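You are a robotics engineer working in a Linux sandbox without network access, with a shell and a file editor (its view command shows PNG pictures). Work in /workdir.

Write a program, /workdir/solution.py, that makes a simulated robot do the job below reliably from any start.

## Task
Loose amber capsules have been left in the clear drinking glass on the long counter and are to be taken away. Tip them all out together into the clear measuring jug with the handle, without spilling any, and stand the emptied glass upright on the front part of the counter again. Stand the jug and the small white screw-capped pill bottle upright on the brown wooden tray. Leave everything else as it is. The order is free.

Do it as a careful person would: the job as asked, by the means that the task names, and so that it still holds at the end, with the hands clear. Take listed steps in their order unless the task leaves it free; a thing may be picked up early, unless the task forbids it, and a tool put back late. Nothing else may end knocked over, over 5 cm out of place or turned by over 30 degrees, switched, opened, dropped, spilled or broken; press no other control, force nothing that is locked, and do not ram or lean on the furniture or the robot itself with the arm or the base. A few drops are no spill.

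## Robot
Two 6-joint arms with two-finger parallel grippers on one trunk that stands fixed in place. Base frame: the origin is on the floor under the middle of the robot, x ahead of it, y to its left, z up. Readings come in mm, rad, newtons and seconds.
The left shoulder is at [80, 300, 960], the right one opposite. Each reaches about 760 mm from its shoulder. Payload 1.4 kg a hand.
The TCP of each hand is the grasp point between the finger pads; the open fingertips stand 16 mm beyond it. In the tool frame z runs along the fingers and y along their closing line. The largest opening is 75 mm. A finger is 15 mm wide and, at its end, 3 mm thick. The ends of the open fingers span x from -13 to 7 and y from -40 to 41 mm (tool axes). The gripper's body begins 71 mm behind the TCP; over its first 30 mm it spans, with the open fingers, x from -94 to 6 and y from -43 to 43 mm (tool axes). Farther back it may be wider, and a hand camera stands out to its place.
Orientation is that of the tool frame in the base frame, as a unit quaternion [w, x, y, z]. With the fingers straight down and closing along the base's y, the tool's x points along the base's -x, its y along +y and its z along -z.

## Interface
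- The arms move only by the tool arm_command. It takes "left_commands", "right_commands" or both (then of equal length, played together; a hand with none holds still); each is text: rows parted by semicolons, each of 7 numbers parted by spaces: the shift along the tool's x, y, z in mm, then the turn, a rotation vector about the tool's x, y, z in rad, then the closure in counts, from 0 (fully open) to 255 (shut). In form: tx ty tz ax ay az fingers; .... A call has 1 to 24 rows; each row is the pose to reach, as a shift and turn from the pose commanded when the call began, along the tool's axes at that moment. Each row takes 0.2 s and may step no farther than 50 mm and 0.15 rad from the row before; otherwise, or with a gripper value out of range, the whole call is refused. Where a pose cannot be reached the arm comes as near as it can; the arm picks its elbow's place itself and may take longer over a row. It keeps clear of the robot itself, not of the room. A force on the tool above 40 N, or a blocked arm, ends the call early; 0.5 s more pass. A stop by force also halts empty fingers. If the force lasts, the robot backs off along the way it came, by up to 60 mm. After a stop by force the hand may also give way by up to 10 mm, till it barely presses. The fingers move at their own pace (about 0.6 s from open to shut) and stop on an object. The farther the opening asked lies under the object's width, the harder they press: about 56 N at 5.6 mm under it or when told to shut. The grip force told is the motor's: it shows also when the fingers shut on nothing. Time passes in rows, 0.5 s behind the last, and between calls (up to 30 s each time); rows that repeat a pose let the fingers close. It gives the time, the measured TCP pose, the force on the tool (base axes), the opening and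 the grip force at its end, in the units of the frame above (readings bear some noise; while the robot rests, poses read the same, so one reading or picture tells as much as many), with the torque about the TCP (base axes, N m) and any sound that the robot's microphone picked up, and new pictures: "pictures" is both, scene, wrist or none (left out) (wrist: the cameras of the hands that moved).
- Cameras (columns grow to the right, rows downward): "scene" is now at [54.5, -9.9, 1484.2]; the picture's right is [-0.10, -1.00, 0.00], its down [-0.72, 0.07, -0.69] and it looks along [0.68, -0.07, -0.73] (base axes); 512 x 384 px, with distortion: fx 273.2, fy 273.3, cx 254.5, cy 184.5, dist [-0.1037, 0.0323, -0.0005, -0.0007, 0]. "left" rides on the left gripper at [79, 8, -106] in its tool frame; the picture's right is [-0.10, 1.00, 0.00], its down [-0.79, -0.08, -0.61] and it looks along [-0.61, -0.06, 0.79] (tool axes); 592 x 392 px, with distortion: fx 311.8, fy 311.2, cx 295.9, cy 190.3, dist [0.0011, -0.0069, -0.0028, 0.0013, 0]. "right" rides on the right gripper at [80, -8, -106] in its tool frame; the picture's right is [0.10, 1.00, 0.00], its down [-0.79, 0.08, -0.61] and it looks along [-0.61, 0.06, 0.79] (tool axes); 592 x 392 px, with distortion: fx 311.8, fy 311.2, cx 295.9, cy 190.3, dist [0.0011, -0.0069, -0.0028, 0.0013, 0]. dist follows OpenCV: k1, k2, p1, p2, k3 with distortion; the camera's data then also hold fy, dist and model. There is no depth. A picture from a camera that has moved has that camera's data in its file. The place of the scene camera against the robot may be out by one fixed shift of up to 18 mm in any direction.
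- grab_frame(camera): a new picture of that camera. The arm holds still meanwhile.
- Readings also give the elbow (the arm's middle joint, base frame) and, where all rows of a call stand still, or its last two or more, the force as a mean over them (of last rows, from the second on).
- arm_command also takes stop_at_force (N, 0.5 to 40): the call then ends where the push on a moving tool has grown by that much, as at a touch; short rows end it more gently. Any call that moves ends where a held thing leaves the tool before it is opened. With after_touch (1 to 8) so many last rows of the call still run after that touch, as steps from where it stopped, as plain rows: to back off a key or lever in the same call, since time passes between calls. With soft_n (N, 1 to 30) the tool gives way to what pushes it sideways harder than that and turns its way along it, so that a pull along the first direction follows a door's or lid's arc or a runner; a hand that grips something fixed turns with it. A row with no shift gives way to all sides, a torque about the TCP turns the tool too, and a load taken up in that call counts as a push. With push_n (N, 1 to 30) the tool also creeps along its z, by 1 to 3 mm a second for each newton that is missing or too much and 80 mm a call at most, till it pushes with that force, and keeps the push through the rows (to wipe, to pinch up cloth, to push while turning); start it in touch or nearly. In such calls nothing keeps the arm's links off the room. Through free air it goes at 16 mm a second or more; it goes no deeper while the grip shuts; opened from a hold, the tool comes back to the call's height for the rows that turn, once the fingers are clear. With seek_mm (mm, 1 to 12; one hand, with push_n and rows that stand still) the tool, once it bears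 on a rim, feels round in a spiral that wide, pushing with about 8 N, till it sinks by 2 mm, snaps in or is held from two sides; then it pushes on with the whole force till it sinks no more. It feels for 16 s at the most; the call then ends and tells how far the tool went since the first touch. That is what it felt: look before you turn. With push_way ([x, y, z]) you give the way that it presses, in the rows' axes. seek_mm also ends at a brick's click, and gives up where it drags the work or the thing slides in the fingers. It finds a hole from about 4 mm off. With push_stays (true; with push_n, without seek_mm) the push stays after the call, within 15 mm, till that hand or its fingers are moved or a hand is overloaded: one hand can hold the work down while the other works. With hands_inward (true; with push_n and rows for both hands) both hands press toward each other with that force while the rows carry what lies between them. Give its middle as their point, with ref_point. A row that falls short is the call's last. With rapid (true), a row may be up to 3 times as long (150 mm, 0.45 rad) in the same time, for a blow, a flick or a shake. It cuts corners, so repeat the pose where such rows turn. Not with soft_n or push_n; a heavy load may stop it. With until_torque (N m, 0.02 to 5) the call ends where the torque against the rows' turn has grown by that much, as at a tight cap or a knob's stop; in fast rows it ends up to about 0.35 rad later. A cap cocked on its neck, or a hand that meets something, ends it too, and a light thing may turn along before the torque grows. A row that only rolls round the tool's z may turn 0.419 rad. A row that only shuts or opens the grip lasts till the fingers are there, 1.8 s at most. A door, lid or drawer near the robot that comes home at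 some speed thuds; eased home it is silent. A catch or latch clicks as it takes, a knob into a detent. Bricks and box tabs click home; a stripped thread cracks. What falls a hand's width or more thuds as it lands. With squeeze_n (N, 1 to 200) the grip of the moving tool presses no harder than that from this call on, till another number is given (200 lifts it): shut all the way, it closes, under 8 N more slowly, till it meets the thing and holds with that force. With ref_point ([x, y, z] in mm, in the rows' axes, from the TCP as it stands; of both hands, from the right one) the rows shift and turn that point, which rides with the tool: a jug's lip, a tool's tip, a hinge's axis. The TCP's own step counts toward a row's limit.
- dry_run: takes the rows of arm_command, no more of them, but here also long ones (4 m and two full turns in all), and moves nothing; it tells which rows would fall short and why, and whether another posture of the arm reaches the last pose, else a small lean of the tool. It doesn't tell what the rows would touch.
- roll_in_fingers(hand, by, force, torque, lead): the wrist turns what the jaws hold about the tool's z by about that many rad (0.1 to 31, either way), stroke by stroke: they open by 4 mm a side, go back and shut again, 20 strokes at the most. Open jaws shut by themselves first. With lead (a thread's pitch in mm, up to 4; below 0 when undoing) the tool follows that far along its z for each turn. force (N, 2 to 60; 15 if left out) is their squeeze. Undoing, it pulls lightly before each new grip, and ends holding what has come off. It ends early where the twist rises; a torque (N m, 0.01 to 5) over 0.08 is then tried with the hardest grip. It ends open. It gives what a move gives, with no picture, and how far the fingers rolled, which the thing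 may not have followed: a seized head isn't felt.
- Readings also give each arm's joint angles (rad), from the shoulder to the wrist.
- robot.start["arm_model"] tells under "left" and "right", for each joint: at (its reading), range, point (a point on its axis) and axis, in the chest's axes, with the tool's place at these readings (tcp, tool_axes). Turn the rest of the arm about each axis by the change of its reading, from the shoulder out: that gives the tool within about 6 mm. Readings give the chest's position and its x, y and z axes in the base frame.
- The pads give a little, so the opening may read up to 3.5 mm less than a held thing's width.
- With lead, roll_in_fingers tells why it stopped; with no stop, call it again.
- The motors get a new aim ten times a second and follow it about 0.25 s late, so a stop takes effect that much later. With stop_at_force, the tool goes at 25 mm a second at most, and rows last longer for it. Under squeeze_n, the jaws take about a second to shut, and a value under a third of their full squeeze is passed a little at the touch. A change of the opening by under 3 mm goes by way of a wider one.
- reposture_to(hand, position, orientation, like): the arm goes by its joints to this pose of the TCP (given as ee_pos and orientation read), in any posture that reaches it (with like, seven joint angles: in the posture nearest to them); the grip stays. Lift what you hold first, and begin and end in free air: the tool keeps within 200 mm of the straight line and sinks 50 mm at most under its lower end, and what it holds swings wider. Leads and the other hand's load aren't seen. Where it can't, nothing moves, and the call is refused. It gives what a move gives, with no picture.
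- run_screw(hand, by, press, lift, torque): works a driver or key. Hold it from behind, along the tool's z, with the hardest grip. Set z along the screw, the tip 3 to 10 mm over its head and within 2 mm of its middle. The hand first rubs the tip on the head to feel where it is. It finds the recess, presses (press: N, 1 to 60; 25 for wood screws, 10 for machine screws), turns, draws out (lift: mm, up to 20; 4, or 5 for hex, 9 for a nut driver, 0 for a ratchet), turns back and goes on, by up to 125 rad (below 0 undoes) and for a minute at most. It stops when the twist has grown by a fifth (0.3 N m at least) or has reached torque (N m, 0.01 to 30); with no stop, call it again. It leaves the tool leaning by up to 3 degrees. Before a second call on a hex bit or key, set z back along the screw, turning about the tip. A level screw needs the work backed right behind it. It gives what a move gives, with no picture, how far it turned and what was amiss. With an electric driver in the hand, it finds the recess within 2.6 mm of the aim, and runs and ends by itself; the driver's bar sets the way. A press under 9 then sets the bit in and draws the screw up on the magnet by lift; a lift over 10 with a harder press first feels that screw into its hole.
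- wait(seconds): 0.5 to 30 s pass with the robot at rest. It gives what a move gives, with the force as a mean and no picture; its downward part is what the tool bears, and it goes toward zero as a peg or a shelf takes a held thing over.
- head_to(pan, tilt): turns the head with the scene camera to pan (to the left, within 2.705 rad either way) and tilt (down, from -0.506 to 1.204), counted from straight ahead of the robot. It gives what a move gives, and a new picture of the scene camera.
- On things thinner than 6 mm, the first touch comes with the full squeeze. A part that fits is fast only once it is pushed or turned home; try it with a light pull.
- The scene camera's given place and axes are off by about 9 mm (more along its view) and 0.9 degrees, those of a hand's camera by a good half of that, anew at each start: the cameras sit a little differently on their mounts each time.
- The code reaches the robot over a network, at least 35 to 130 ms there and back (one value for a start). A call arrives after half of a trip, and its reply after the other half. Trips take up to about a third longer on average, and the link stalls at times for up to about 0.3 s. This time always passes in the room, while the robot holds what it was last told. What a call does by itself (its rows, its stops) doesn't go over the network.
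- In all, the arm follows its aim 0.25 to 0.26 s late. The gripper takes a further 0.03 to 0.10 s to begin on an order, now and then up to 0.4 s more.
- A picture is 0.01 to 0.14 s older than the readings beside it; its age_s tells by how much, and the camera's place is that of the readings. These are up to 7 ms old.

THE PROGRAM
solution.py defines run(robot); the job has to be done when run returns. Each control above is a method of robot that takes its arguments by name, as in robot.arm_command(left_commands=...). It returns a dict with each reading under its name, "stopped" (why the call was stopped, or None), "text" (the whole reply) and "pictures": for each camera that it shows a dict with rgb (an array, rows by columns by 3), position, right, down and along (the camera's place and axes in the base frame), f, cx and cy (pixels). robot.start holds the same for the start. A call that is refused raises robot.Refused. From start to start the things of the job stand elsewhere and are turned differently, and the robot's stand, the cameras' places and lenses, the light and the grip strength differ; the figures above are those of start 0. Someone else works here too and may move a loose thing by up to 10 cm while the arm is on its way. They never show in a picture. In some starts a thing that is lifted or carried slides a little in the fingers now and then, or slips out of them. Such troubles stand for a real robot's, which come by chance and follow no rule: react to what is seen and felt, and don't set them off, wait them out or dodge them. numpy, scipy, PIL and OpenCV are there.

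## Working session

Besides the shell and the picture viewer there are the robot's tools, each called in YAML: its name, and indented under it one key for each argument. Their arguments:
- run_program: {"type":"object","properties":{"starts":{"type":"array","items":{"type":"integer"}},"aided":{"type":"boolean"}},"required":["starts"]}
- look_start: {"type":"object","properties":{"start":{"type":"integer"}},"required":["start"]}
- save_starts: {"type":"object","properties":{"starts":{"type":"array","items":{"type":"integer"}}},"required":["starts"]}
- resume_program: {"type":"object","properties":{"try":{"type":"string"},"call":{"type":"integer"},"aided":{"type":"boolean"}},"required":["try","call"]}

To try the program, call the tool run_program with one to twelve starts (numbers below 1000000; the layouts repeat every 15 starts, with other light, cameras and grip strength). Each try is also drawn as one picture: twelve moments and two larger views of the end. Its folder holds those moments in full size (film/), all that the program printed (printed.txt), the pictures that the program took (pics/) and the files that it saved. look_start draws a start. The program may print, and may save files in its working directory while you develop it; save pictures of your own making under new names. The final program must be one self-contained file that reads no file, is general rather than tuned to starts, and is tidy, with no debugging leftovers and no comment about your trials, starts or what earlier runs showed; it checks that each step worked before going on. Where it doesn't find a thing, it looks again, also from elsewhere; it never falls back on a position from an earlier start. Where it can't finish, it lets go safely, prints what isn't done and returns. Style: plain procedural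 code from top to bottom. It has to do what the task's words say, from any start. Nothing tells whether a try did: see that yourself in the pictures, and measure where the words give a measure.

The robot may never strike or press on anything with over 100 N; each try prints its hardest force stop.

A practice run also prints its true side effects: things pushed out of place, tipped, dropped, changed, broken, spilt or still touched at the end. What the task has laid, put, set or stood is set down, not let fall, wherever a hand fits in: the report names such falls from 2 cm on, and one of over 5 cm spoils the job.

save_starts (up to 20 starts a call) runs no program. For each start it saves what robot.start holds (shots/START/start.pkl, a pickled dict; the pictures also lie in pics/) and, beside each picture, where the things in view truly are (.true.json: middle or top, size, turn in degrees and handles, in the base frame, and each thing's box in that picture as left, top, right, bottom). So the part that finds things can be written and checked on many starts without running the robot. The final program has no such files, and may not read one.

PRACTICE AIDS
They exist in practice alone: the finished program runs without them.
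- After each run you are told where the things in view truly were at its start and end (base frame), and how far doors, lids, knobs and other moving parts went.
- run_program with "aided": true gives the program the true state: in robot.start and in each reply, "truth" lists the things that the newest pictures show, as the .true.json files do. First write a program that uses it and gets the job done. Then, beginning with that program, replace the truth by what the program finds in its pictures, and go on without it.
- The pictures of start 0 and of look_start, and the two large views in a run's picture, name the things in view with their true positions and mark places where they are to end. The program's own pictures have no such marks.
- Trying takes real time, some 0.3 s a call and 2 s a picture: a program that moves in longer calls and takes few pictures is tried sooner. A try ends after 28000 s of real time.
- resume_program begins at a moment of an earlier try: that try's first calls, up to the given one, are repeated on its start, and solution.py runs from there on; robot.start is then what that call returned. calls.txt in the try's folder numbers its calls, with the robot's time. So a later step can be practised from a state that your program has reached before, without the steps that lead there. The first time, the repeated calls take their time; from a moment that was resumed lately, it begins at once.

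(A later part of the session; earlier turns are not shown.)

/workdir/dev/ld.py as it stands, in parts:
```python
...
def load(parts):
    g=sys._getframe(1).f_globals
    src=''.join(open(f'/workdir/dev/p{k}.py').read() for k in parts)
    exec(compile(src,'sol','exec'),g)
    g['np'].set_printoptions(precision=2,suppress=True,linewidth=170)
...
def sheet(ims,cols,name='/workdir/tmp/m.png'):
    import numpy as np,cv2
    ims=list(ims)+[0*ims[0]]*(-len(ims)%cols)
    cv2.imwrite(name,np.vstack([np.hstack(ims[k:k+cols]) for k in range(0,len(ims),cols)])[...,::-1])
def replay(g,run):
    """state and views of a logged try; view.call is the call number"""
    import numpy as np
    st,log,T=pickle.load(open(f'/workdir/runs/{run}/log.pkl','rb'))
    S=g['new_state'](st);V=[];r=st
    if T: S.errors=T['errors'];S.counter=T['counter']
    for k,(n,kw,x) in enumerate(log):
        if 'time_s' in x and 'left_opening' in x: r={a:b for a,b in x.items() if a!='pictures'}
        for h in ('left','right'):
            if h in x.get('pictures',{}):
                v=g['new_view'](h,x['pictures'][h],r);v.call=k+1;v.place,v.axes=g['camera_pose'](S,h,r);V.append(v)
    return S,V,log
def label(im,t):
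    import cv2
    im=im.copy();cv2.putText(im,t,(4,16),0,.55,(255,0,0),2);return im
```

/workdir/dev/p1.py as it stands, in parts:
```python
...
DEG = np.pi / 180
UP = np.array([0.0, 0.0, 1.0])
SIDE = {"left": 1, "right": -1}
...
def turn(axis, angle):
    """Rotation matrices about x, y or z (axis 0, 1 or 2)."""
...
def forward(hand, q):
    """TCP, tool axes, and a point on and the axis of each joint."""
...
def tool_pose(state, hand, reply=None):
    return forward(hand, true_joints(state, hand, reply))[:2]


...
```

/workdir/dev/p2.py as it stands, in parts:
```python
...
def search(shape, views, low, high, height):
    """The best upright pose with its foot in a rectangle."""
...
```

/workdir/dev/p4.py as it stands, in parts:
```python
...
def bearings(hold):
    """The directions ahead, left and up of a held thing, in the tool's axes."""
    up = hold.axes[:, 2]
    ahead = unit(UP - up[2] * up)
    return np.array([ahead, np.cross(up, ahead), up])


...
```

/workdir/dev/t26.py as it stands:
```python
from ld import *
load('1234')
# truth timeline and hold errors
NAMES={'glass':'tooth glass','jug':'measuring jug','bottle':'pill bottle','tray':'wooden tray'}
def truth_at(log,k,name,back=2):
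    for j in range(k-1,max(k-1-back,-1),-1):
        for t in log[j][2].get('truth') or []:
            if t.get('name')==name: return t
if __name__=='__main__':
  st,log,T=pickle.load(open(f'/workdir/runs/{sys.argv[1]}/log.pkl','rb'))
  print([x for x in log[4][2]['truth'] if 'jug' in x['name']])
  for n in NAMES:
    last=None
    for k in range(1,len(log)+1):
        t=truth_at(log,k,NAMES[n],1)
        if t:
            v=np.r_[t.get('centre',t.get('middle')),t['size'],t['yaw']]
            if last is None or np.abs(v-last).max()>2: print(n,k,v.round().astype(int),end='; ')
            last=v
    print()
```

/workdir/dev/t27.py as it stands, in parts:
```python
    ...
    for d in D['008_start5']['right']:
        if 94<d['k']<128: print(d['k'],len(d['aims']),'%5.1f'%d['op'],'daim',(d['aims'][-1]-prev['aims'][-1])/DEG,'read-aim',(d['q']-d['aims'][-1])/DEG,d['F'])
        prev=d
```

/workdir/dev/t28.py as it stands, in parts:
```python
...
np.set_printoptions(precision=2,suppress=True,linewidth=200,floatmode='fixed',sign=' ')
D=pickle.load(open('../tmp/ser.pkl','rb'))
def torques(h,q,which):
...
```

```bash
cd /workdir/dev; python3 - <<'E'
from ld import *
load('1234')
st,log,T=pickle.load(open('/workdir/runs/008_start5/log.pkl','rb'))
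for k in (78,79): print(log[k][1]); print(log[k][2]['text'][:620])
ims=[]
for s in (0,3,5,8):
    S,V,log=replay(globals(),f'008_start{s}');T=pickle.load(open(f'/workdir/runs/008_start{s}/log.pkl','rb'))[2]
    H=[h for h in T['holds'] if h['name']=='jug'][1];vs=[v for v in V if H['call']-H['n']<v.call<=H['call']]
    ims+=[label(cv2.resize(v.rgb[::-1,::-1],None,fx=.85,fy=.85),f'{s} {v.call} {v.hand}') for v in vs]+[0*ims[0] for _ in range(2-len(vs))]
sheet(ims,2)
E
```

```text
{'left_commands': '0.8810 0.0037 0.5669 -0.0000 0.0000 0.0000 255;3.0893 0.0130 1.9659 -0.0000 0.0000 0.0000 255;5.3058 0.0224 3.3386 -0.0000 0.0000 0.0000 255;7.5177 0.0317 4.7220 -0.0000 0.0000 0.0000 255;9.7254 0.0410 6.1161 -0.0000 0.0000 0.0000 255;11.9413 0.0504 7.4841 -0.0000 0.0001 0.0000 255;12.8299 0.0541 8.0240 -0.0000 0.0001 0.0000 255;12.8299 0.0541 8.0240 -0.0000 0.0001 0.0000 255'}
time_s: 181.7
left_ee_pos: [517.0, 259.1, 888.1]
left_orientation: [0.461, 0.037, 0.886, -0.02]
left_wrist_force: [1.8, -0.6, 0.6]
left_moment: [0.02, 0.12, 0.01]
left_opening: 68.7
left_grasp_force: 49.7
left_joint angles: [0.089, 0.257, 0.0, 2.208, -0.283, 1.574, 0.003]
left_elbow: [145.9, 293.5, 1214.6]
right_ee_pos: [484.7, 135.3, 1164.8]
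right_orientation: [-0.566, 0.787, -0.146, 0.198]
right_wrist_force: [-3.2, -4.0, -1.7]
right_moment: [0.0, 0.08, 0.04]
right_opening: 74.9
right_grasp_force: 0.0
right_joint angles: [0.801, 0.382, 0.0, 1.344, 0.138, 1.332, -1.796]
right_elbow: [141.7, -212.7, 1204.7]
left j
{'left_commands': '0.0000 0.0000 0.0000 0.0000 0.0000 0.0000 0;0.0000 0.0000 0.0000 0.0000 0.0000 0.0000 0;0.0000 0.0000 0.0000 0.0000 0.0000 0.0000 0;0.0000 0.0000 0.0000 0.0000 0.0000 0.0000 0;0.0000 0.0000 0.0000 0.0000 0.0000 0.0000 0'}
time_s: 183.5
left_ee_pos: [516.5, 258.6, 887.7]
left_orientation: [0.46, 0.038, 0.887, -0.02]
left_wrist_force: [0.8, -0.1, 0.3]
left_mean force: [-0.05, -0.15, 0.09]
left_moment: [-0.01, -0.01, -0.02]
left_opening: 74.9
left_grasp_force: 0.1
left_joint angles: [0.091, 0.257, 0.0, 2.208, -0.281, 1.574, 0.003]
left_elbow: [145.9, 293.5, 1214.6]
left hand out of reach, approached as far as the arm can: row 1 (row 1: the arm can't take that pose from this posture; short by 0.0 mm and 0.07 rad)
right_ee_pos: [484.6, 135.1, 1164.8]
right_orientation: [-0.566, 0.787, -0.146, 0.198]
right_wrist_force: [-3.0, -2.9, -1.4
```

View /workdir/tmp/m.png

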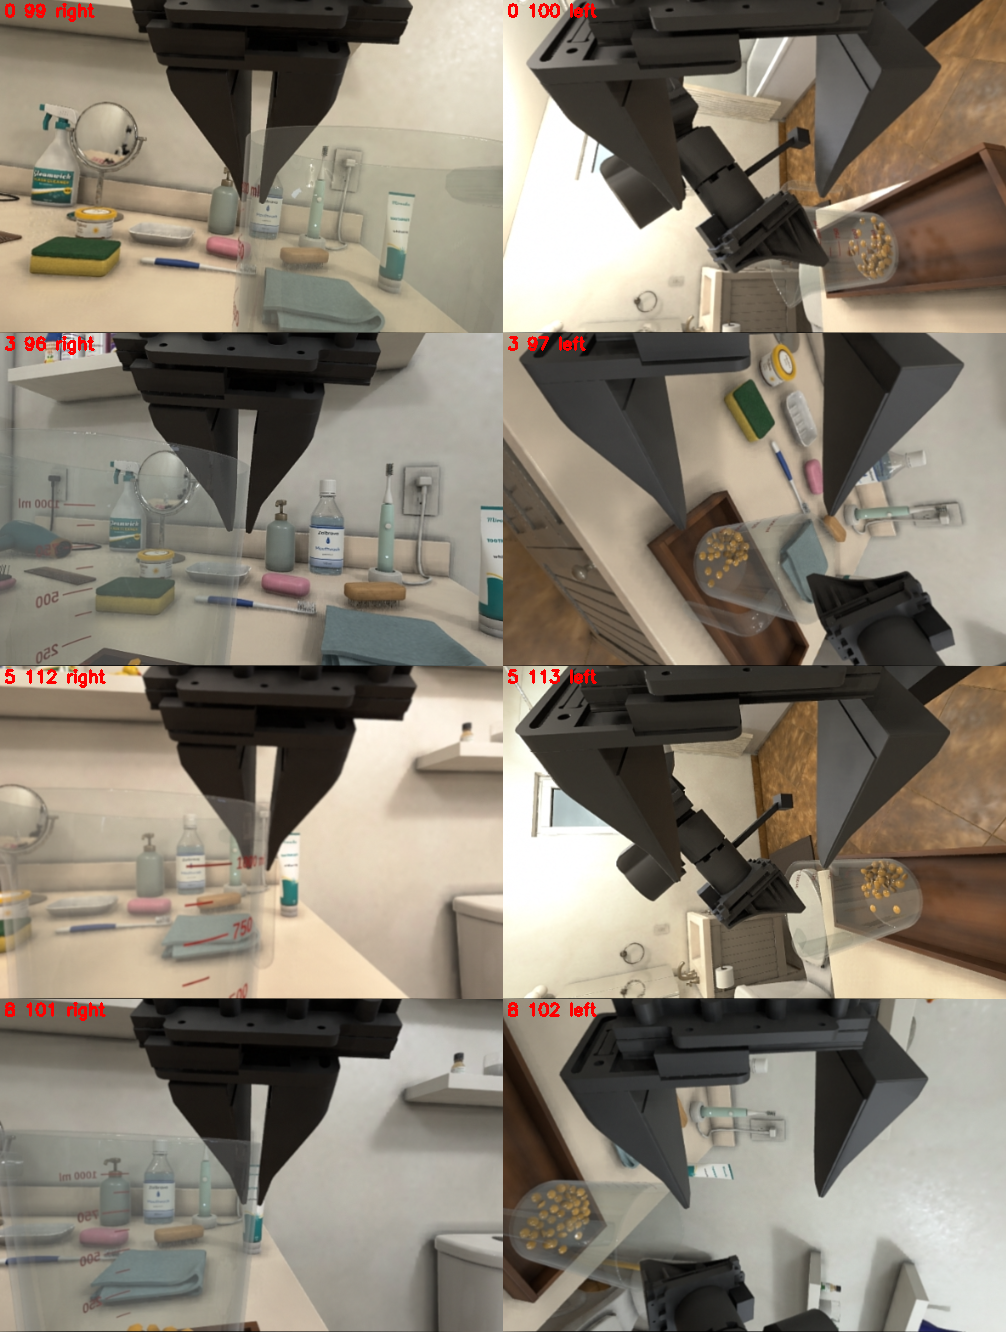

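```bash
cd /workdir/dev; python3 - <<'E'
from ld import *
load('1234')
np.set_printoptions(precision=2,suppress=True,linewidth=200,floatmode='fixed',sign=' ')
D=pickle.load(open('../tmp/ser.pkl','rb'))
for d in D['008_start5']['left']:
    if 69<d['k']<135: print(d['k'],len(d['aims']),d['bad'],'%5.1f'%d['op'],'q',d['q']/DEG,'read-aim',(d['q']-d['aims'][-1])/DEG)
import re
for run in D:
    st,log,T=pickle.load(open(f'/workdir/runs/{run}/log.pkl','rb'))
    keys=set()
    for k,(n,kw,r) in enumerate(log):
        for l in r.get('text','').split('\n'):
            if not re.match(r'(left|right)_|time_s|chest|head pan|(left|right) joints allow|truth',l): keys.add((re.sub(r'[\d.]+','#',l)[:150]))
    print(run,keys)
E
```

```text
70 16 False  68.7 q [-5.21  7.22 30.89 -2.12  1.21  0.92] read-aim [-0.17  0.19  0.20  3.21  0.27 -0.18]
75 4 False  68.7 q [-5.21  8.19 30.72 -2.81  1.21  0.92] read-aim [-0.16  0.23  0.91  3.66  0.26 -0.18]
76 2 False  68.7 q [-5.21  8.48 30.72 -4.13  0.58 -0.00] read-aim [-0.16  0.19  0.91  3.31  0.51  0.33]
77 8 False  68.7 q [ -5.21  12.49  34.68 -12.20   0.18  -0.17] read-aim [-0.16  0.17  0.06  3.55  0.11  0.15]
78 2 False  68.7 q [ -5.21  12.49  35.08 -12.49   0.18  -0.17] read-aim [-0.16  0.17  0.21  3.17  0.16  0.07]
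79 8 False  68.7 q [ -5.10  14.73  36.51 -16.21   0.18  -0.17] read-aim [-0.04  0.34  0.12  3.03  0.16  0.07]
80 5 True  74.9 q [ -5.21  14.73  36.51 -16.10   0.18  -0.17] read-aim [-0.16  0.34  0.12  3.15  0.16  0.07]
87 17 False  74.9 q [-14.78  31.00 -49.61  84.80 -22.68 -54.60] read-aim [  0.59   5.19 -12.72   6.39   0.25   0.59]
91 13 False  74.9 q [ 28.88  43.49 -62.21  77.58 -34.88 -74.08] read-aim [ -0.85   7.44 -17.00   9.12   1.11  -0.51]
93 8 False  74.9 q [ 38.27  29.79 -11.91  74.83 -57.40 -43.37] read-aim [-1.30  1.23 -2.57  0.55  0.74 -3.06]
97 11 False  74.9 q [ -2.58  26.70 -26.00  63.03 -45.60 -44.12] read-aim [-0.06  4.34 -7.86  5.42 -0.32  0.21]
110 18 False  74.9 q [-26.81  23.89 -20.67  40.39 -26.92  25.21] read-aim [ 0.77  3.68 -7.72  5.34 -0.54  0.21]
111 18 False  74.9 q [-53.92  20.63 -13.80  14.50  -6.92 100.78] read-aim [ 1.27  2.77 -6.00  4.20 -1.33  0.20]
128 11 False  74.9 q [-60.10  22.92 -24.80  53.40  20.52  91.90] read-aim [ 1.51  1.64 -5.65  2.95 -1.15  1.31]
008_start0 {'taken'}
008_start3 {'taken'}
008_start4 {'stopped in row # (left hand): the arm was blocked; the commanded pose is now the measured one', 'stops so far: #', 'taken'}
008_start5 {"left hand out of reach, approached as far as the arm can: row # (row #: the arm can't take that pose from this posture; short by # mm and # rad)", 'taken'}
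008_start7 {'taken'}
008_start8 {'taken'}
007_start4 {'taken', 'left hand out of reach, approached as far as the arm can: row # (row #: the arm would meet the other arm; short by # mm and # rad)'}
006_start1 {'taken'}
```

```bash
cd /workdir/dev; python3 - <<'E'
from ld import *
load('1234')
np.set_printoptions(precision=2,suppress=True,linewidth=200,floatmode='fixed',sign=' ')
D=pickle.load(open('../tmp/ser.pkl','rb'))
for run in list(D)[:6]:
  for h in SIDE:
    L=D[run][h]
    for i in range(3,len(L)-1):
        if L[i-1]['cl']>200 and L[i]['cl']<200:
            print(run[4:],h[0],L[i]['k'],'w%.0f'%L[i-1]['op'],*[((d['q']-d['aims'][-1])/DEG)[1:4] for d in L[i-2:i+2]],'F',L[i-1]['F'][2],'dz on opening %.1f'%(forward(h,L[i]['q'])[0]-forward(h,L[i-1]['q'])[0])[2])
E
```

```text
start0 l 143 w51 [-0.29  1.14  1.27] [-0.55 -0.01  1.44] [-0.55  0.17  0.40] [ 0.89 -0.28  0.29] F 0.5 dz on opening 2.0
start0 r 75 w69 [ 0.21  0.56  3.00] [-0.17  0.40  2.73] [-0.17  0.29  1.30] [ 0.76 -0.26  0.49] F 0.2 dz on opening 5.4
start0 r 108 w7 [ 0.07  0.30  1.94] [-0.13 -0.08  1.83] [-0.01 -0.08  1.43] [ 0.74  0.36 -0.21] F 0.7 dz on opening 0.3
start3 l 74 w66 [ 0.45  0.11  2.94] [ 0.13  0.37  2.94] [ 0.13  0.26  1.05] [ 0.76 -0.45  0.03] F 0.7 dz on opening 6.6
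start3 l 138 w50 [-0.07  0.31  1.90] [-0.52 -0.15  1.44] [-0.52  0.08  0.47] [ 0.63 -0.43 -0.46] F 0.9 dz on opening 1.2
start3 r 104 w8 [ 0.19 -0.05  2.07] [-0.15 -0.61  2.23] [-0.15 -0.39  0.80] [ 0.72  0.56 -0.40] F 1.2 dz on opening 2.8
start3 r 171 w49 [ 0.01 -0.31  1.98] [-0.47 -0.58  1.64] [-0.47 -0.41  0.84] [ 0.87 -0.36 -0.55] F 0.4 dz on opening 1.0
start4 l 71 w63 [ 0.27  0.11  3.52] [ 0.04  0.13  3.45] [ 0.04  0.13  0.81] [ 0.47 -0.46 -0.53] F -0.3 dz on opening 7.8
start4 r 101 w6 [ 1.22  0.33  1.83] [ 0.04  0.07  2.06] [ 0.04  0.07  0.57] [ 0.94  0.32 -0.39] F 0.3 dz on opening 4.4
start5 l 80 w69 [ 0.17  0.21  3.17] [ 0.34  0.12  3.03] [ 0.34  0.12  3.15] [  5.19 -12.72   6.39] F 0.6 dz on opening -0.3
start5 r 180 w7 [-2.06 -1.87 -5.02] [-3.28 -3.20 -2.79] [-0.36 -0.79 -0.33] [ 0.57  0.36 -0.31] F 11.2 dz on opening -43.1
start7 l 76 w70 [ 0.36  0.17  2.72] [-0.10  0.33  2.62] [-0.10  0.33  0.95] [ 0.38 -0.70 -0.40] F 0.6 dz on opening 5.0
start7 l 215 w50 [ 0.02 -0.19  2.20] [-0.16 -0.02  1.98] [-0.16 -0.02  0.49] [ 0.82 -0.17  0.08] F 0.8 dz on opening 4.4
start7 r 114 w6 [-2.92 -1.95 -4.37] [-3.77 -3.08 -3.19] [-0.44 -0.22 -0.27] [ 0.52  0.10  0.02] F 13.3 dz on opening -49.9
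start8 l 75 w68 [ 0.01  0.61  2.75] [ 0.04  0.09  3.46] [ 0.04  0.09  0.99] [ 0.38  0.00 -0.97] F 0.3 dz on opening 7.4
start8 l 162 w52 [-0.36  0.30  1.59] [-0.53  0.02  1.29] [-0.53  0.31  0.38] [ 0.62 -0.04  0.23] F 1.4 dz on opening 0.5
start8 r 122 w5 [-0.19  0.89  1.22] [-0.38 -0.47  1.63] [-0.38 -0.47  0.88] [ 0.56  0.53 -0.38] F 2.7 dz on opening 2.1
```

```bash
cd /workdir/dev; cat > t29.py <<'E'
from ld import *
load('1234')
from scipy.optimize import least_squares
np.set_printoptions(precision=2,suppress=True,linewidth=200,floatmode='fixed',sign=' ')
D=pickle.load(open('../tmp/ser.pkl','rb'))
def own(h,q):
    p,R,points,axes=forward(h,q)
    centres=np.vstack([(points[:-1]+points[1:])/2,p+R@[-44,0,-100]]);w=np.outer([0,1.5,1.0,.5,.4,.6],-9.81*UP)
    return np.array([np.cross(centres[j:]-points[j],w[j:]).sum(0)@axes[j]/1000 for j in range(6)])
rows=[]
for ri,run in enumerate(list(D)[:6]):
  H=pickle.load(open(f'/workdir/runs/{run}/log.pkl','rb'))[2]['holds']
  for h in SIDE:
    L=D[run][h]
    for a,b in zip(L,L[1:]):
        if b['bad'] or a['bad'] or (run=='008_start4' and b['k']>130) or (run=='008_start5' and b['k']>(116 if h=='right' else 79)) or (run=='008_start7' and 100<b['k']<115): continue
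        kind=0;tl=np.zeros(6)
        if b['cl']>200:
            if a['cl']<200: continue
            x=min([x for x in H if x['hand']==h],key=lambda x:abs(x['call']-b['k']));kind={'glass':1+(not x['full']),'bottle':3,'jug':4}[x['name']]
            p,R,points,axes=forward(h,b['q']);com=p+R@(x['before']['foot']+x['before']['axes']@([5,0,62] if kind==4 else [0,0,42]))
            tl=(np.cross(com-points,-UP)*axes).sum(-1)/1000
        tq=own(h,b['q']);A=np.vstack([a['aims'][-1],b['aims']])
        for j in range(6):
            mv=(b['q'][j]-a['q'][j])/DEG;last=(A[-1,j]-A[max(-5,-len(A)),j])/DEG
            if abs(mv)>.1 and (len(A)<5 or abs(last)>.3 and last*mv>0):
                rows.append([ri,SIDE[h],j,np.sign(mv),tq[j],tl[j],kind,(b['q'][j]-A[-1,j])/DEG,len(A)<5,abs(last),b['k']])
X=np.array(rows);J=X[:,2].astype(int)
def model(x,X,J):
    W=np.r_[0,x[:4]][X[:,6].astype(int)];c=np.r_[[x[4]]*3,[5.7]*3][J]
    return c*W*X[:,5]-X[:,3]*(x[5:11][J]+x[11:17][J]*np.abs(X[:,4]+W*X[:,5]))
x0=np.r_[2.6,2.4,1.3,1.5,.72,[.2]*6,[.05]*6]
for name,m in (('slow',(X[:,9]<2)&(X[:,8]==0)),('short',X[:,8]==1),('mid',(X[:,9]>2)&(X[:,9]<6)),('fast',X[:,9]>6),('all',X[:,9]>-1)):
    x=least_squares(lambda x:np.r_[model(x,X[m],J[m])-X[m,7],.05*(x-x0)],x0,loss='soft_l1',f_scale=.15).x;e=X[m,7]-model(x,X[m],J[m])
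    print(name,m.sum(),'W',x[:4],'c %.2f'%x[4],'f',x[5:11],'ft',x[11:],'\n    rms',np.array([e[J[m]==j].std() for j in range(6)]),'by kind',np.array([e[X[m,6]==k].std() for k in range(5)]))
for ri in range(6):
    m=(X[:,0]==ri);o=[]
    for s in (1,-1):
        mm=m&(X[:,1]==s);fr=-X[mm,3]*(x[5:11][J[mm]]+x[11:17][J[mm]]*np.abs(X[mm,4]));ld=model(x,X[mm],J[mm])-fr
        o.append(np.array([1+np.sum(((X[mm,7]-fr-ld)*fr)[J[mm]==j])/np.sum(fr[J[mm]==j]**2) for j in range(6)]))
    e=X[:,7]-model(x,X,J);print(ri,'friction factor',*o,'J4 load resid',np.array([e[m&(J==3)&(X[:,6]==k)].mean() for k in (1,2,3,4)]))
L=D['008_start4']['left'];print([(d['k'],d['op']) for d in L if 124<d['k']<146])
for run in list(D)[:6]: print(run,[(h[0],[d['op'] for d in D[run][h] if d['cl']>200 and d['op']>60]) for h in SIDE])
E
python3 t29.py 2>&1 | grep -v "Warn\|ret = \|return _m\|arrmean"
```

```text
  e=X[:,7]-model(x,X,J);print(ri,'friction factor',*o,'J4 load resid',np.array([e[m&(J==3)&(X[:,6]==k)].mean() for k in (1,2,3,4)]))
slow 737 W [ 2.95  2.51  1.51  1.87] c 0.71 f [ 0.20  0.12 -0.43  0.13  0.20  0.27] ft [ 0.05  0.06  0.13  0.20  0.83  0.38] 
    rms [ 0.11  0.20  0.35  0.37  0.18  0.23] by kind [ 0.27  0.35  0.23  0.26  0.20]
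short 397 W [ 2.75  2.55  1.52  1.94] c 0.79 f [ 0.03  0.40  0.16  0.56  0.15  0.26] ft [ 0.05  0.03  0.02 -0.17  0.56 -0.73] 
    rms [ 0.15  0.22  0.41  0.35  0.22  0.15] by kind [ 0.26  0.32  0.23  0.33  0.26]
mid 857 W [ 2.66  2.57  1.54  1.84] c 0.81 f [ 0.20  0.21 -0.13  0.04  0.32  0.27] ft [ 0.05  0.05  0.09  0.32  0.49  1.07] 
    rms [ 0.13  0.23  0.37  0.32  0.20  0.23] by kind [ 0.27  0.29  0.33  0.31  0.29]
fast 799 W [ 2.77  2.50  1.71  2.04] c 0.72 f [ 0.23  0.20 -0.42  0.12  0.33  0.32] ft [ 0.05  0.04  0.13  0.32  0.70  0.45] 
    rms [ 0.30  0.27  0.39  0.32  0.24  0.20] by kind [ 0.27  0.26  0.16  0.40  0.38]
all 2780 W [ 2.68  2.50  1.49  1.83] c 0.78 f [ 0.19  0.19 -0.22  0.12  0.26  0.30] ft [ 0.05  0.05  0.10  0.25  0.73 -0.15] 
    rms [ 0.20  0.24  0.38  0.35  0.23  0.20] by kind [ 0.28  0.33  0.25  0.33  0.29]
0 friction factor [ 1.08  1.01  0.70  0.70  1.02  1.13] [ 1.11  0.98  0.90  1.04  0.97  0.99] J4 load resid [-0.08  0.02 -0.03  0.17]
1 friction factor [ 1.06  1.07  1.11  0.95  1.13  1.11] [ 0.90  1.05  1.14  1.06  1.05  0.95] J4 load resid [ 0.13  0.14  0.07 -0.07]
2 friction factor [ 0.73  0.95  0.84  1.24  0.76  0.99] [ 1.22  0.99  0.89  1.30  0.89  0.96] J4 load resid [ 0.19  0.15 -0.30  0.10]
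3 friction factor [ 1.14  0.92  0.75  0.90  1.10  1.04] [ 1.31  1.01  1.07  1.29  1.00  0.91] J4 load resid [ 0.12  0.16   nan  0.11]
4 friction factor [ 1.53  0.81  0.98  0.90  0.92  1.12] [ 1.05  0.94  0.92  0.89  1.05  1.04] J4 load resid [ 0.09 -0.25  0.11 -0.14]
5 friction factor [ 0.97  1.13  1.10  1.14  0.91  0.94] [ 0.58  0.85  0.70  1.07  1.19  0.93] J4 load resid [ 0.21 -0.03 -0.19 -0.08]
[(125, 51.2), (127, 51.2), (132, 42.0), (133, 42.0), (138, 42.0), (139, 42.0), (140, 42.0), (141, 41.9), (142, 42.0), (143, 42.0), (144, 42.0), (145, 42.0)]
008_start0 [('l', []), ('r', [68.9, 68.9, 68.9, 68.9, 68.9, 68.9, 68.9, 68.9, 68.9, 68.9, 68.9, 68.8, 68.8, 68.8, 68.8, 68.8, 68.8, 68.8, 68.8])]
008_start3 [('l', [67.9, 67.9, 67.9, 66.8, 66.8, 65.7, 65.7, 65.7, 65.6, 65.6, 65.6, 65.6, 65.5, 65.5, 65.5, 65.5, 65.5, 65.5]), ('r', [])]
008_start4 [('l', [67.8, 67.8, 67.8, 67.8, 67.8, 67.8, 67.8, 67.8, 67.8, 66.0, 62.8, 62.8, 62.8, 62.8, 62.8, 62.8]), ('r', [])]
008_start5 [('l', [68.8, 68.8, 68.8, 68.8, 68.7, 68.7, 68.7, 68.7, 68.7, 68.7, 68.7, 68.7, 68.7, 68.7, 68.7, 68.7, 68.7]), ('r', [])]
008_start7 [('l', [70.0, 70.0, 70.0, 70.0, 70.0, 70.0, 70.0, 70.0, 69.9, 69.9, 69.9, 69.9, 69.9, 69.9, 69.9, 69.9, 69.9, 69.6]), ('r', [])]
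008_start8 [('l', [66.4, 68.3, 68.3, 68.3, 68.3, 68.3, 68.3, 68.3, 68.3, 68.3, 68.2, 68.3, 68.3, 68.2, 68.2, 68.2, 68.2, 68.2]), ('r', [])]
```

```bash
cd /workdir/dev; cat > t30.py <<'E'
from t26 import *
import re
np.set_printoptions(precision=1,suppress=True,linewidth=200,floatmode='fixed',sign=' ')
def tru(log,k,n,back=2):
    t=truth_at(log,k,NAMES[n],back)
    if t is None: return None,None
    c=np.array(t['centre'],float)
    if n=='jug': c-=16*turn(2,t['yaw']*DEG)[:,0]
    return c,t
def frame(run,log):
    """rigid map truth -> mine from the first 'found' notes"""
    txt=open(f'/workdir/runs/{run}/notes.txt').read();A=[];B=[]
    for n in NAMES:
        m=re.search(r'#(\d+) found %s \[(.*?)\]'%n,txt);B.append([float(v) for v in m.group(2).split()][:2]);A.append(tru(log,30,n,30)[0][:2])
    A,B=np.array(A),np.array(B);a,b=A-A.mean(0),B-B.mean(0);yaw=np.arctan2((a[:,0]*b[:,1]-a[:,1]*b[:,0]).sum(),(a*b).sum());R=turn(2,yaw)
    t=np.r_[B.mean(0),0]-R@np.r_[A.mean(0),0]
    return (lambda p:R@p+t),yaw,t,B-(np.c_[A,[0]*4]@R.T+t)[:,:2]
MID={'glass':50,'jug':72.5,'bottle':48}
if __name__=='__main__':
  for run in sys.argv[1:]:
    S,V,log=replay(globals(),run);T=pickle.load(open(f'/workdir/runs/{run}/log.pkl','rb'))[2];f,yaw,t,res=frame(run,log)
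    print(run,'yaw %.1f'%(yaw/DEG),t,'resid',res.ravel())
    for h in T['holds'][:9]:
        v=[v for v in V if v.call<=h['call']][-1];p,R=tool_pose(S,h['hand'],v.reply);c,tt=tru(log,h['call'],h['name'])
        B=R@bearings(SimpleNamespace(**h['before'])).T
        e=[(p+R@(x['foot']+x['axes'][:,2]*MID[h['name']])-f(c))@B for x in (h['before'],h['after'])]
        tl=[np.degrees(np.arccos((R@x['axes'])[2,2])) for x in (h['before'],h['after'])]
        print('  ',h['call'],h['name'],h['hand'][0],'w',v.reply[h['hand']+'_opening'],'err before',e[0],'after',e[1],'tilt before %.0f after %.0f true'%tuple(tl),tt['tilt'],'foot z',tt['foot_top_z'][0])
E
python3 t30.py 008_start{0,3,4,5,7,8}
```

```text
008_start0 yaw 1.4 [-5.3 -2.6  0.0] resid [ 0.3  0.2 -0.5 -1.4 -0.1 -0.5  0.2  1.8]
   45 glass r w 68.9 err before [-1.2 -0.8 -0.9] after [ 0.6 -0.7 -6.9] tilt before 5 after 5 true 5 foot z 871.0
   51 glass r w 68.9 err before [ 2.9 -2.8 -9.0] after [ 1.9 -2.8 -3.8] tilt before 5 after 5 true 5 foot z 1018.0
   68 glass r w 68.8 err before [-0.7 -1.1 -2.2] after [ 1.0 -1.1 -2.5] tilt before 1 after 1 true 1 foot z 911.0
   96 jug r w 6.8 err before [ 2.1 -0.2 -3.3] after [-2.2 -0.1 -3.3] tilt before 3 after 3 true 2 foot z 885.0
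   100 jug r w 6.8 err before [-1.7 -2.8 -2.7] after [ 0.9 -4.8 -5.7] tilt before 3 after 2 true 2 foot z 904.0
   130 bottle l w 50.8 err before [ 0.3 -2.7 -2.9] after [ 0.5 -2.7 -1.4] tilt before 2 after 3 true 2 foot z 894.0
   136 bottle l w 50.8 err before [ 3.0 -0.3 -1.9] after [-0.0 -0.3 -0.6] tilt before 2 after 2 true 1 foot z 898.0
008_start3 yaw -1.4 [-3.0  2.2  0.0] resid [ 0.4 -0.5  0.5 -1.9 -0.6 -2.9 -0.3  5.3]
   43 glass l w 67.9 err before [-2.2 -1.1 -3.6] after [  0.8  -1.1 -10.2] tilt before 5 after 6 true 5 foot z 873.0
   50 glass l w 66.8 err before [-0.8  1.9 -9.9] after [-0.6  1.9 -3.6] tilt before 5 after 4 true 5 foot z 1020.0
   69 glass l w 65.5 err before [-4.2 -0.3 -5.2] after [ 0.6 -0.4 -1.6] tilt before 2 after 4 true 5 foot z 907.0
   93 jug r w 7.9 err before [ 3.9 -0.6 -3.3] after [-0.8 -0.4 -1.4] tilt before 2 after 3 true 2 foot z 888.0
   97 jug r w 7.8 err before [ 0.5 -0.6 -1.5] after [ 0.1  1.1 -1.7] tilt before 2 after 3 true 2 foot z 893.0
   124 bottle l w 50.2 err before [-3.2 -1.8  2.2] after [-5.1 -1.8  8.0] tilt before 2 after 3 true 3 foot z 884.0
   132 bottle l w 50.2 err before [-4.7  1.1  7.3] after [-1.5  1.1  1.4] tilt before 2 after 1 true 2 foot z 885.0
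   159 bottle r w 49.8 err before [ 3.0 -2.6 -2.0] after [ 1.2 -2.6  1.7] tilt before 2 after 0 true 3 foot z 882.0
   164 bottle r w 49.3 err before [ 5.8 -2.3  3.9] after [ 5.1 -2.3 -2.5] tilt before 2 after 1 true 0 foot z 888.0
008_start4 yaw -0.8 [ 10.7   2.3   0.0] resid [-0.0 -0.1 -1.1  0.3  0.9 -1.9  0.3  1.7]
   43 glass l w 67.8 err before [-3.6  0.2 -2.6] after [-2.5  0.2 -5.8] tilt before 5 after 4 true 5 foot z 870.0
   49 glass l w 67.8 err before [-0.7  0.9 -4.1] after [ 1.7  0.9 -5.0] tilt before 5 after 4 true 6 foot z 1016.0
   66 glass l w 62.8 err before [-9.8  0.8 -8.9] after [-4.0  0.9 -4.4] tilt before 1 after 1 true 3 foot z 909.0
   91 jug r w 6.5 err before [ 2.5 -0.3  0.7] after [-1.0 -0.5 -1.2] tilt before 2 after 3 true 2 foot z 883.0
   95 jug r w 6.4 err before [-1.2  1.7 -1.9] after [  0.7   2.4 -16.1] tilt before 3 after 3 true 2 foot z 892.0
   129 bottle l w 51.2 err before [-1.3 -1.9  3.6] after [-1.5 -1.9  8.3] tilt before 1 after 1 true 2 foot z 894.0
   137 bottle l w 42.0 err before [-6.2 -4.1 60.7] after [-6.2 -4.1 60.7] tilt before 3 after 3 true 7 foot z 858.0
   160 bottle l w 42.0 err before [ 0.7 -1.6 60.8] after [-2.2 -1.6 55.1] tilt before 5 after 9 true 8 foot z 858.0
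   173 bottle l w 41.9 err before [ 2.7 -1.7 52.8] after [ 5.5 -1.8 56.0] tilt before 3 after 2 true 14 foot z 856.0
008_start5 yaw -1.2 [ 14.3   2.2   0.0] resid [-1.8 -1.3  1.7  0.3  0.1 -1.4 -0.1  2.5]
   50 glass l w 68.8 err before [-1.4  0.2 -0.6] after [-0.4  0.2 -6.9] tilt before 4 after 4 true 5 foot z 874.0
   56 glass l w 68.8 err before [ 0.1 -0.1 -7.0] after [ 2.3 -0.1 -6.6] tilt before 4 after 5 true 5 foot z 1019.0
   74 glass l w 68.7 err before [ 0.2  0.8 -7.1] after [-4.6  0.8 -6.2] tilt before 1 after 2 true 2 foot z 910.0
   107 jug r w 7.3 err before [ 3.0  3.2  0.3] after [ 1.7  2.1 -0.1] tilt before 3 after 3 true 2 foot z 883.0
   113 jug r w 7.3 err before [ 1.0  1.0  0.6] after [ 0.1  2.6 -1.2] tilt before 2 after 2 true 2 foot z 893.0
   130 jug r w 7.0 err before [-4.1  3.9 -2.8] after [ 0.2  3.5 -8.3] tilt before 8 after 6 true 5 foot z 863.0
   147 jug r w 7.0 err before [ 0.0  2.9 -5.2] after [-0.3  2.3 -4.6] tilt before 8 after 8 true 8 foot z 872.0
   165 jug r w 7.0 err before [-0.6  2.8 -5.2] after [ 1.6  2.0 -8.4] tilt before 8 after 7 true 8 foot z 867.0
008_start7 yaw -1.2 [-1.0 -1.5  0.0] resid [-0.1 -0.1 -1.0  1.1  0.7 -3.4  0.4  2.4]
   45 glass l w 70.0 err before [ 2.0  0.3 -2.1] after [ 0.1  0.3 -6.1] tilt before 4 after 5 true 4 foot z 881.0
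   51 glass l w 70.0 err before [ 0.8  2.1 -6.2] after [ 0.9  2.1 -6.9] tilt before 5 after 4 true 3 foot z 1024.0
   69 glass l w 69.9 err before [-0.9  1.4 -8.1] after [-1.1  1.3 -3.2] tilt before 1 after 1 true 1 foot z 908.0
   94 jug r w 5.9 err before [-1.0  0.9  1.4] after [-1.4  1.6 -0.8] tilt before 3 after 3 true 2 foot z 884.0
   99 jug r w 5.9 err before [-1.4  3.2 -0.9] after [ 0.1  3.5 -0.8] tilt before 2 after 2 true 1 foot z 902.0
   199 bottle l w 50.0 err before [-2.7 -1.8  0.5] after [ 0.3 -1.8 -5.9] tilt before 2 after 3 true 2 foot z 896.0
   206 bottle l w 50.0 err before [ 2.2  2.3 -4.0] after [ 1.0  2.3 -4.4] tilt before 3 after 5 true 2 foot z 904.0
008_start8 yaw -0.9 [ 1.7  3.3  0.0] resid [ 0.5  0.4 -0.6  0.7 -0.2 -1.6  0.2  0.5]
   44 glass l w 68.3 err before [-6.0 -0.6 11.0] after [-4.1 -0.7  2.3] tilt before 4 after 1 true 1 foot z 870.0
   50 glass l w 68.3 err before [-6.7 -1.3  1.6] after [-4.0 -1.3  2.1] tilt before 4 after 4 true 5 foot z 1017.0
   69 glass l w 68.2 err before [-0.5  1.2  2.0] after [-4.2  1.3 -1.6] tilt before 1 after 2 true 2 foot z 903.0
   97 jug r w 8.0 err before [ 1.7  1.7  2.3] after [ 1.8  1.9  0.2] tilt before 3 after 2 true 3 foot z 880.0
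   102 jug r w 5.5 err before [-6.5 -0.2  1.0] after [-6.7  3.2 -3.0] tilt before 3 after 3 true 1 foot z 900.0
   115 jug r w 5.4 err before [-6.3  5.4 -3.0] after [-6.5  4.8  5.0] tilt before 3 after 1 true 3 foot z 901.0
   148 bottle l w 51.6 err before [-3.5 -0.5 -1.4] after [-4.2 -0.6  2.6] tilt before 3 after 2 true 3 foot z 887.0
   155 bottle l w 51.6 err before [-8.9 -1.6  1.5] after [-1.0 -1.6  4.1] tilt before 2 after 2 true 3 foot z 899.0
```

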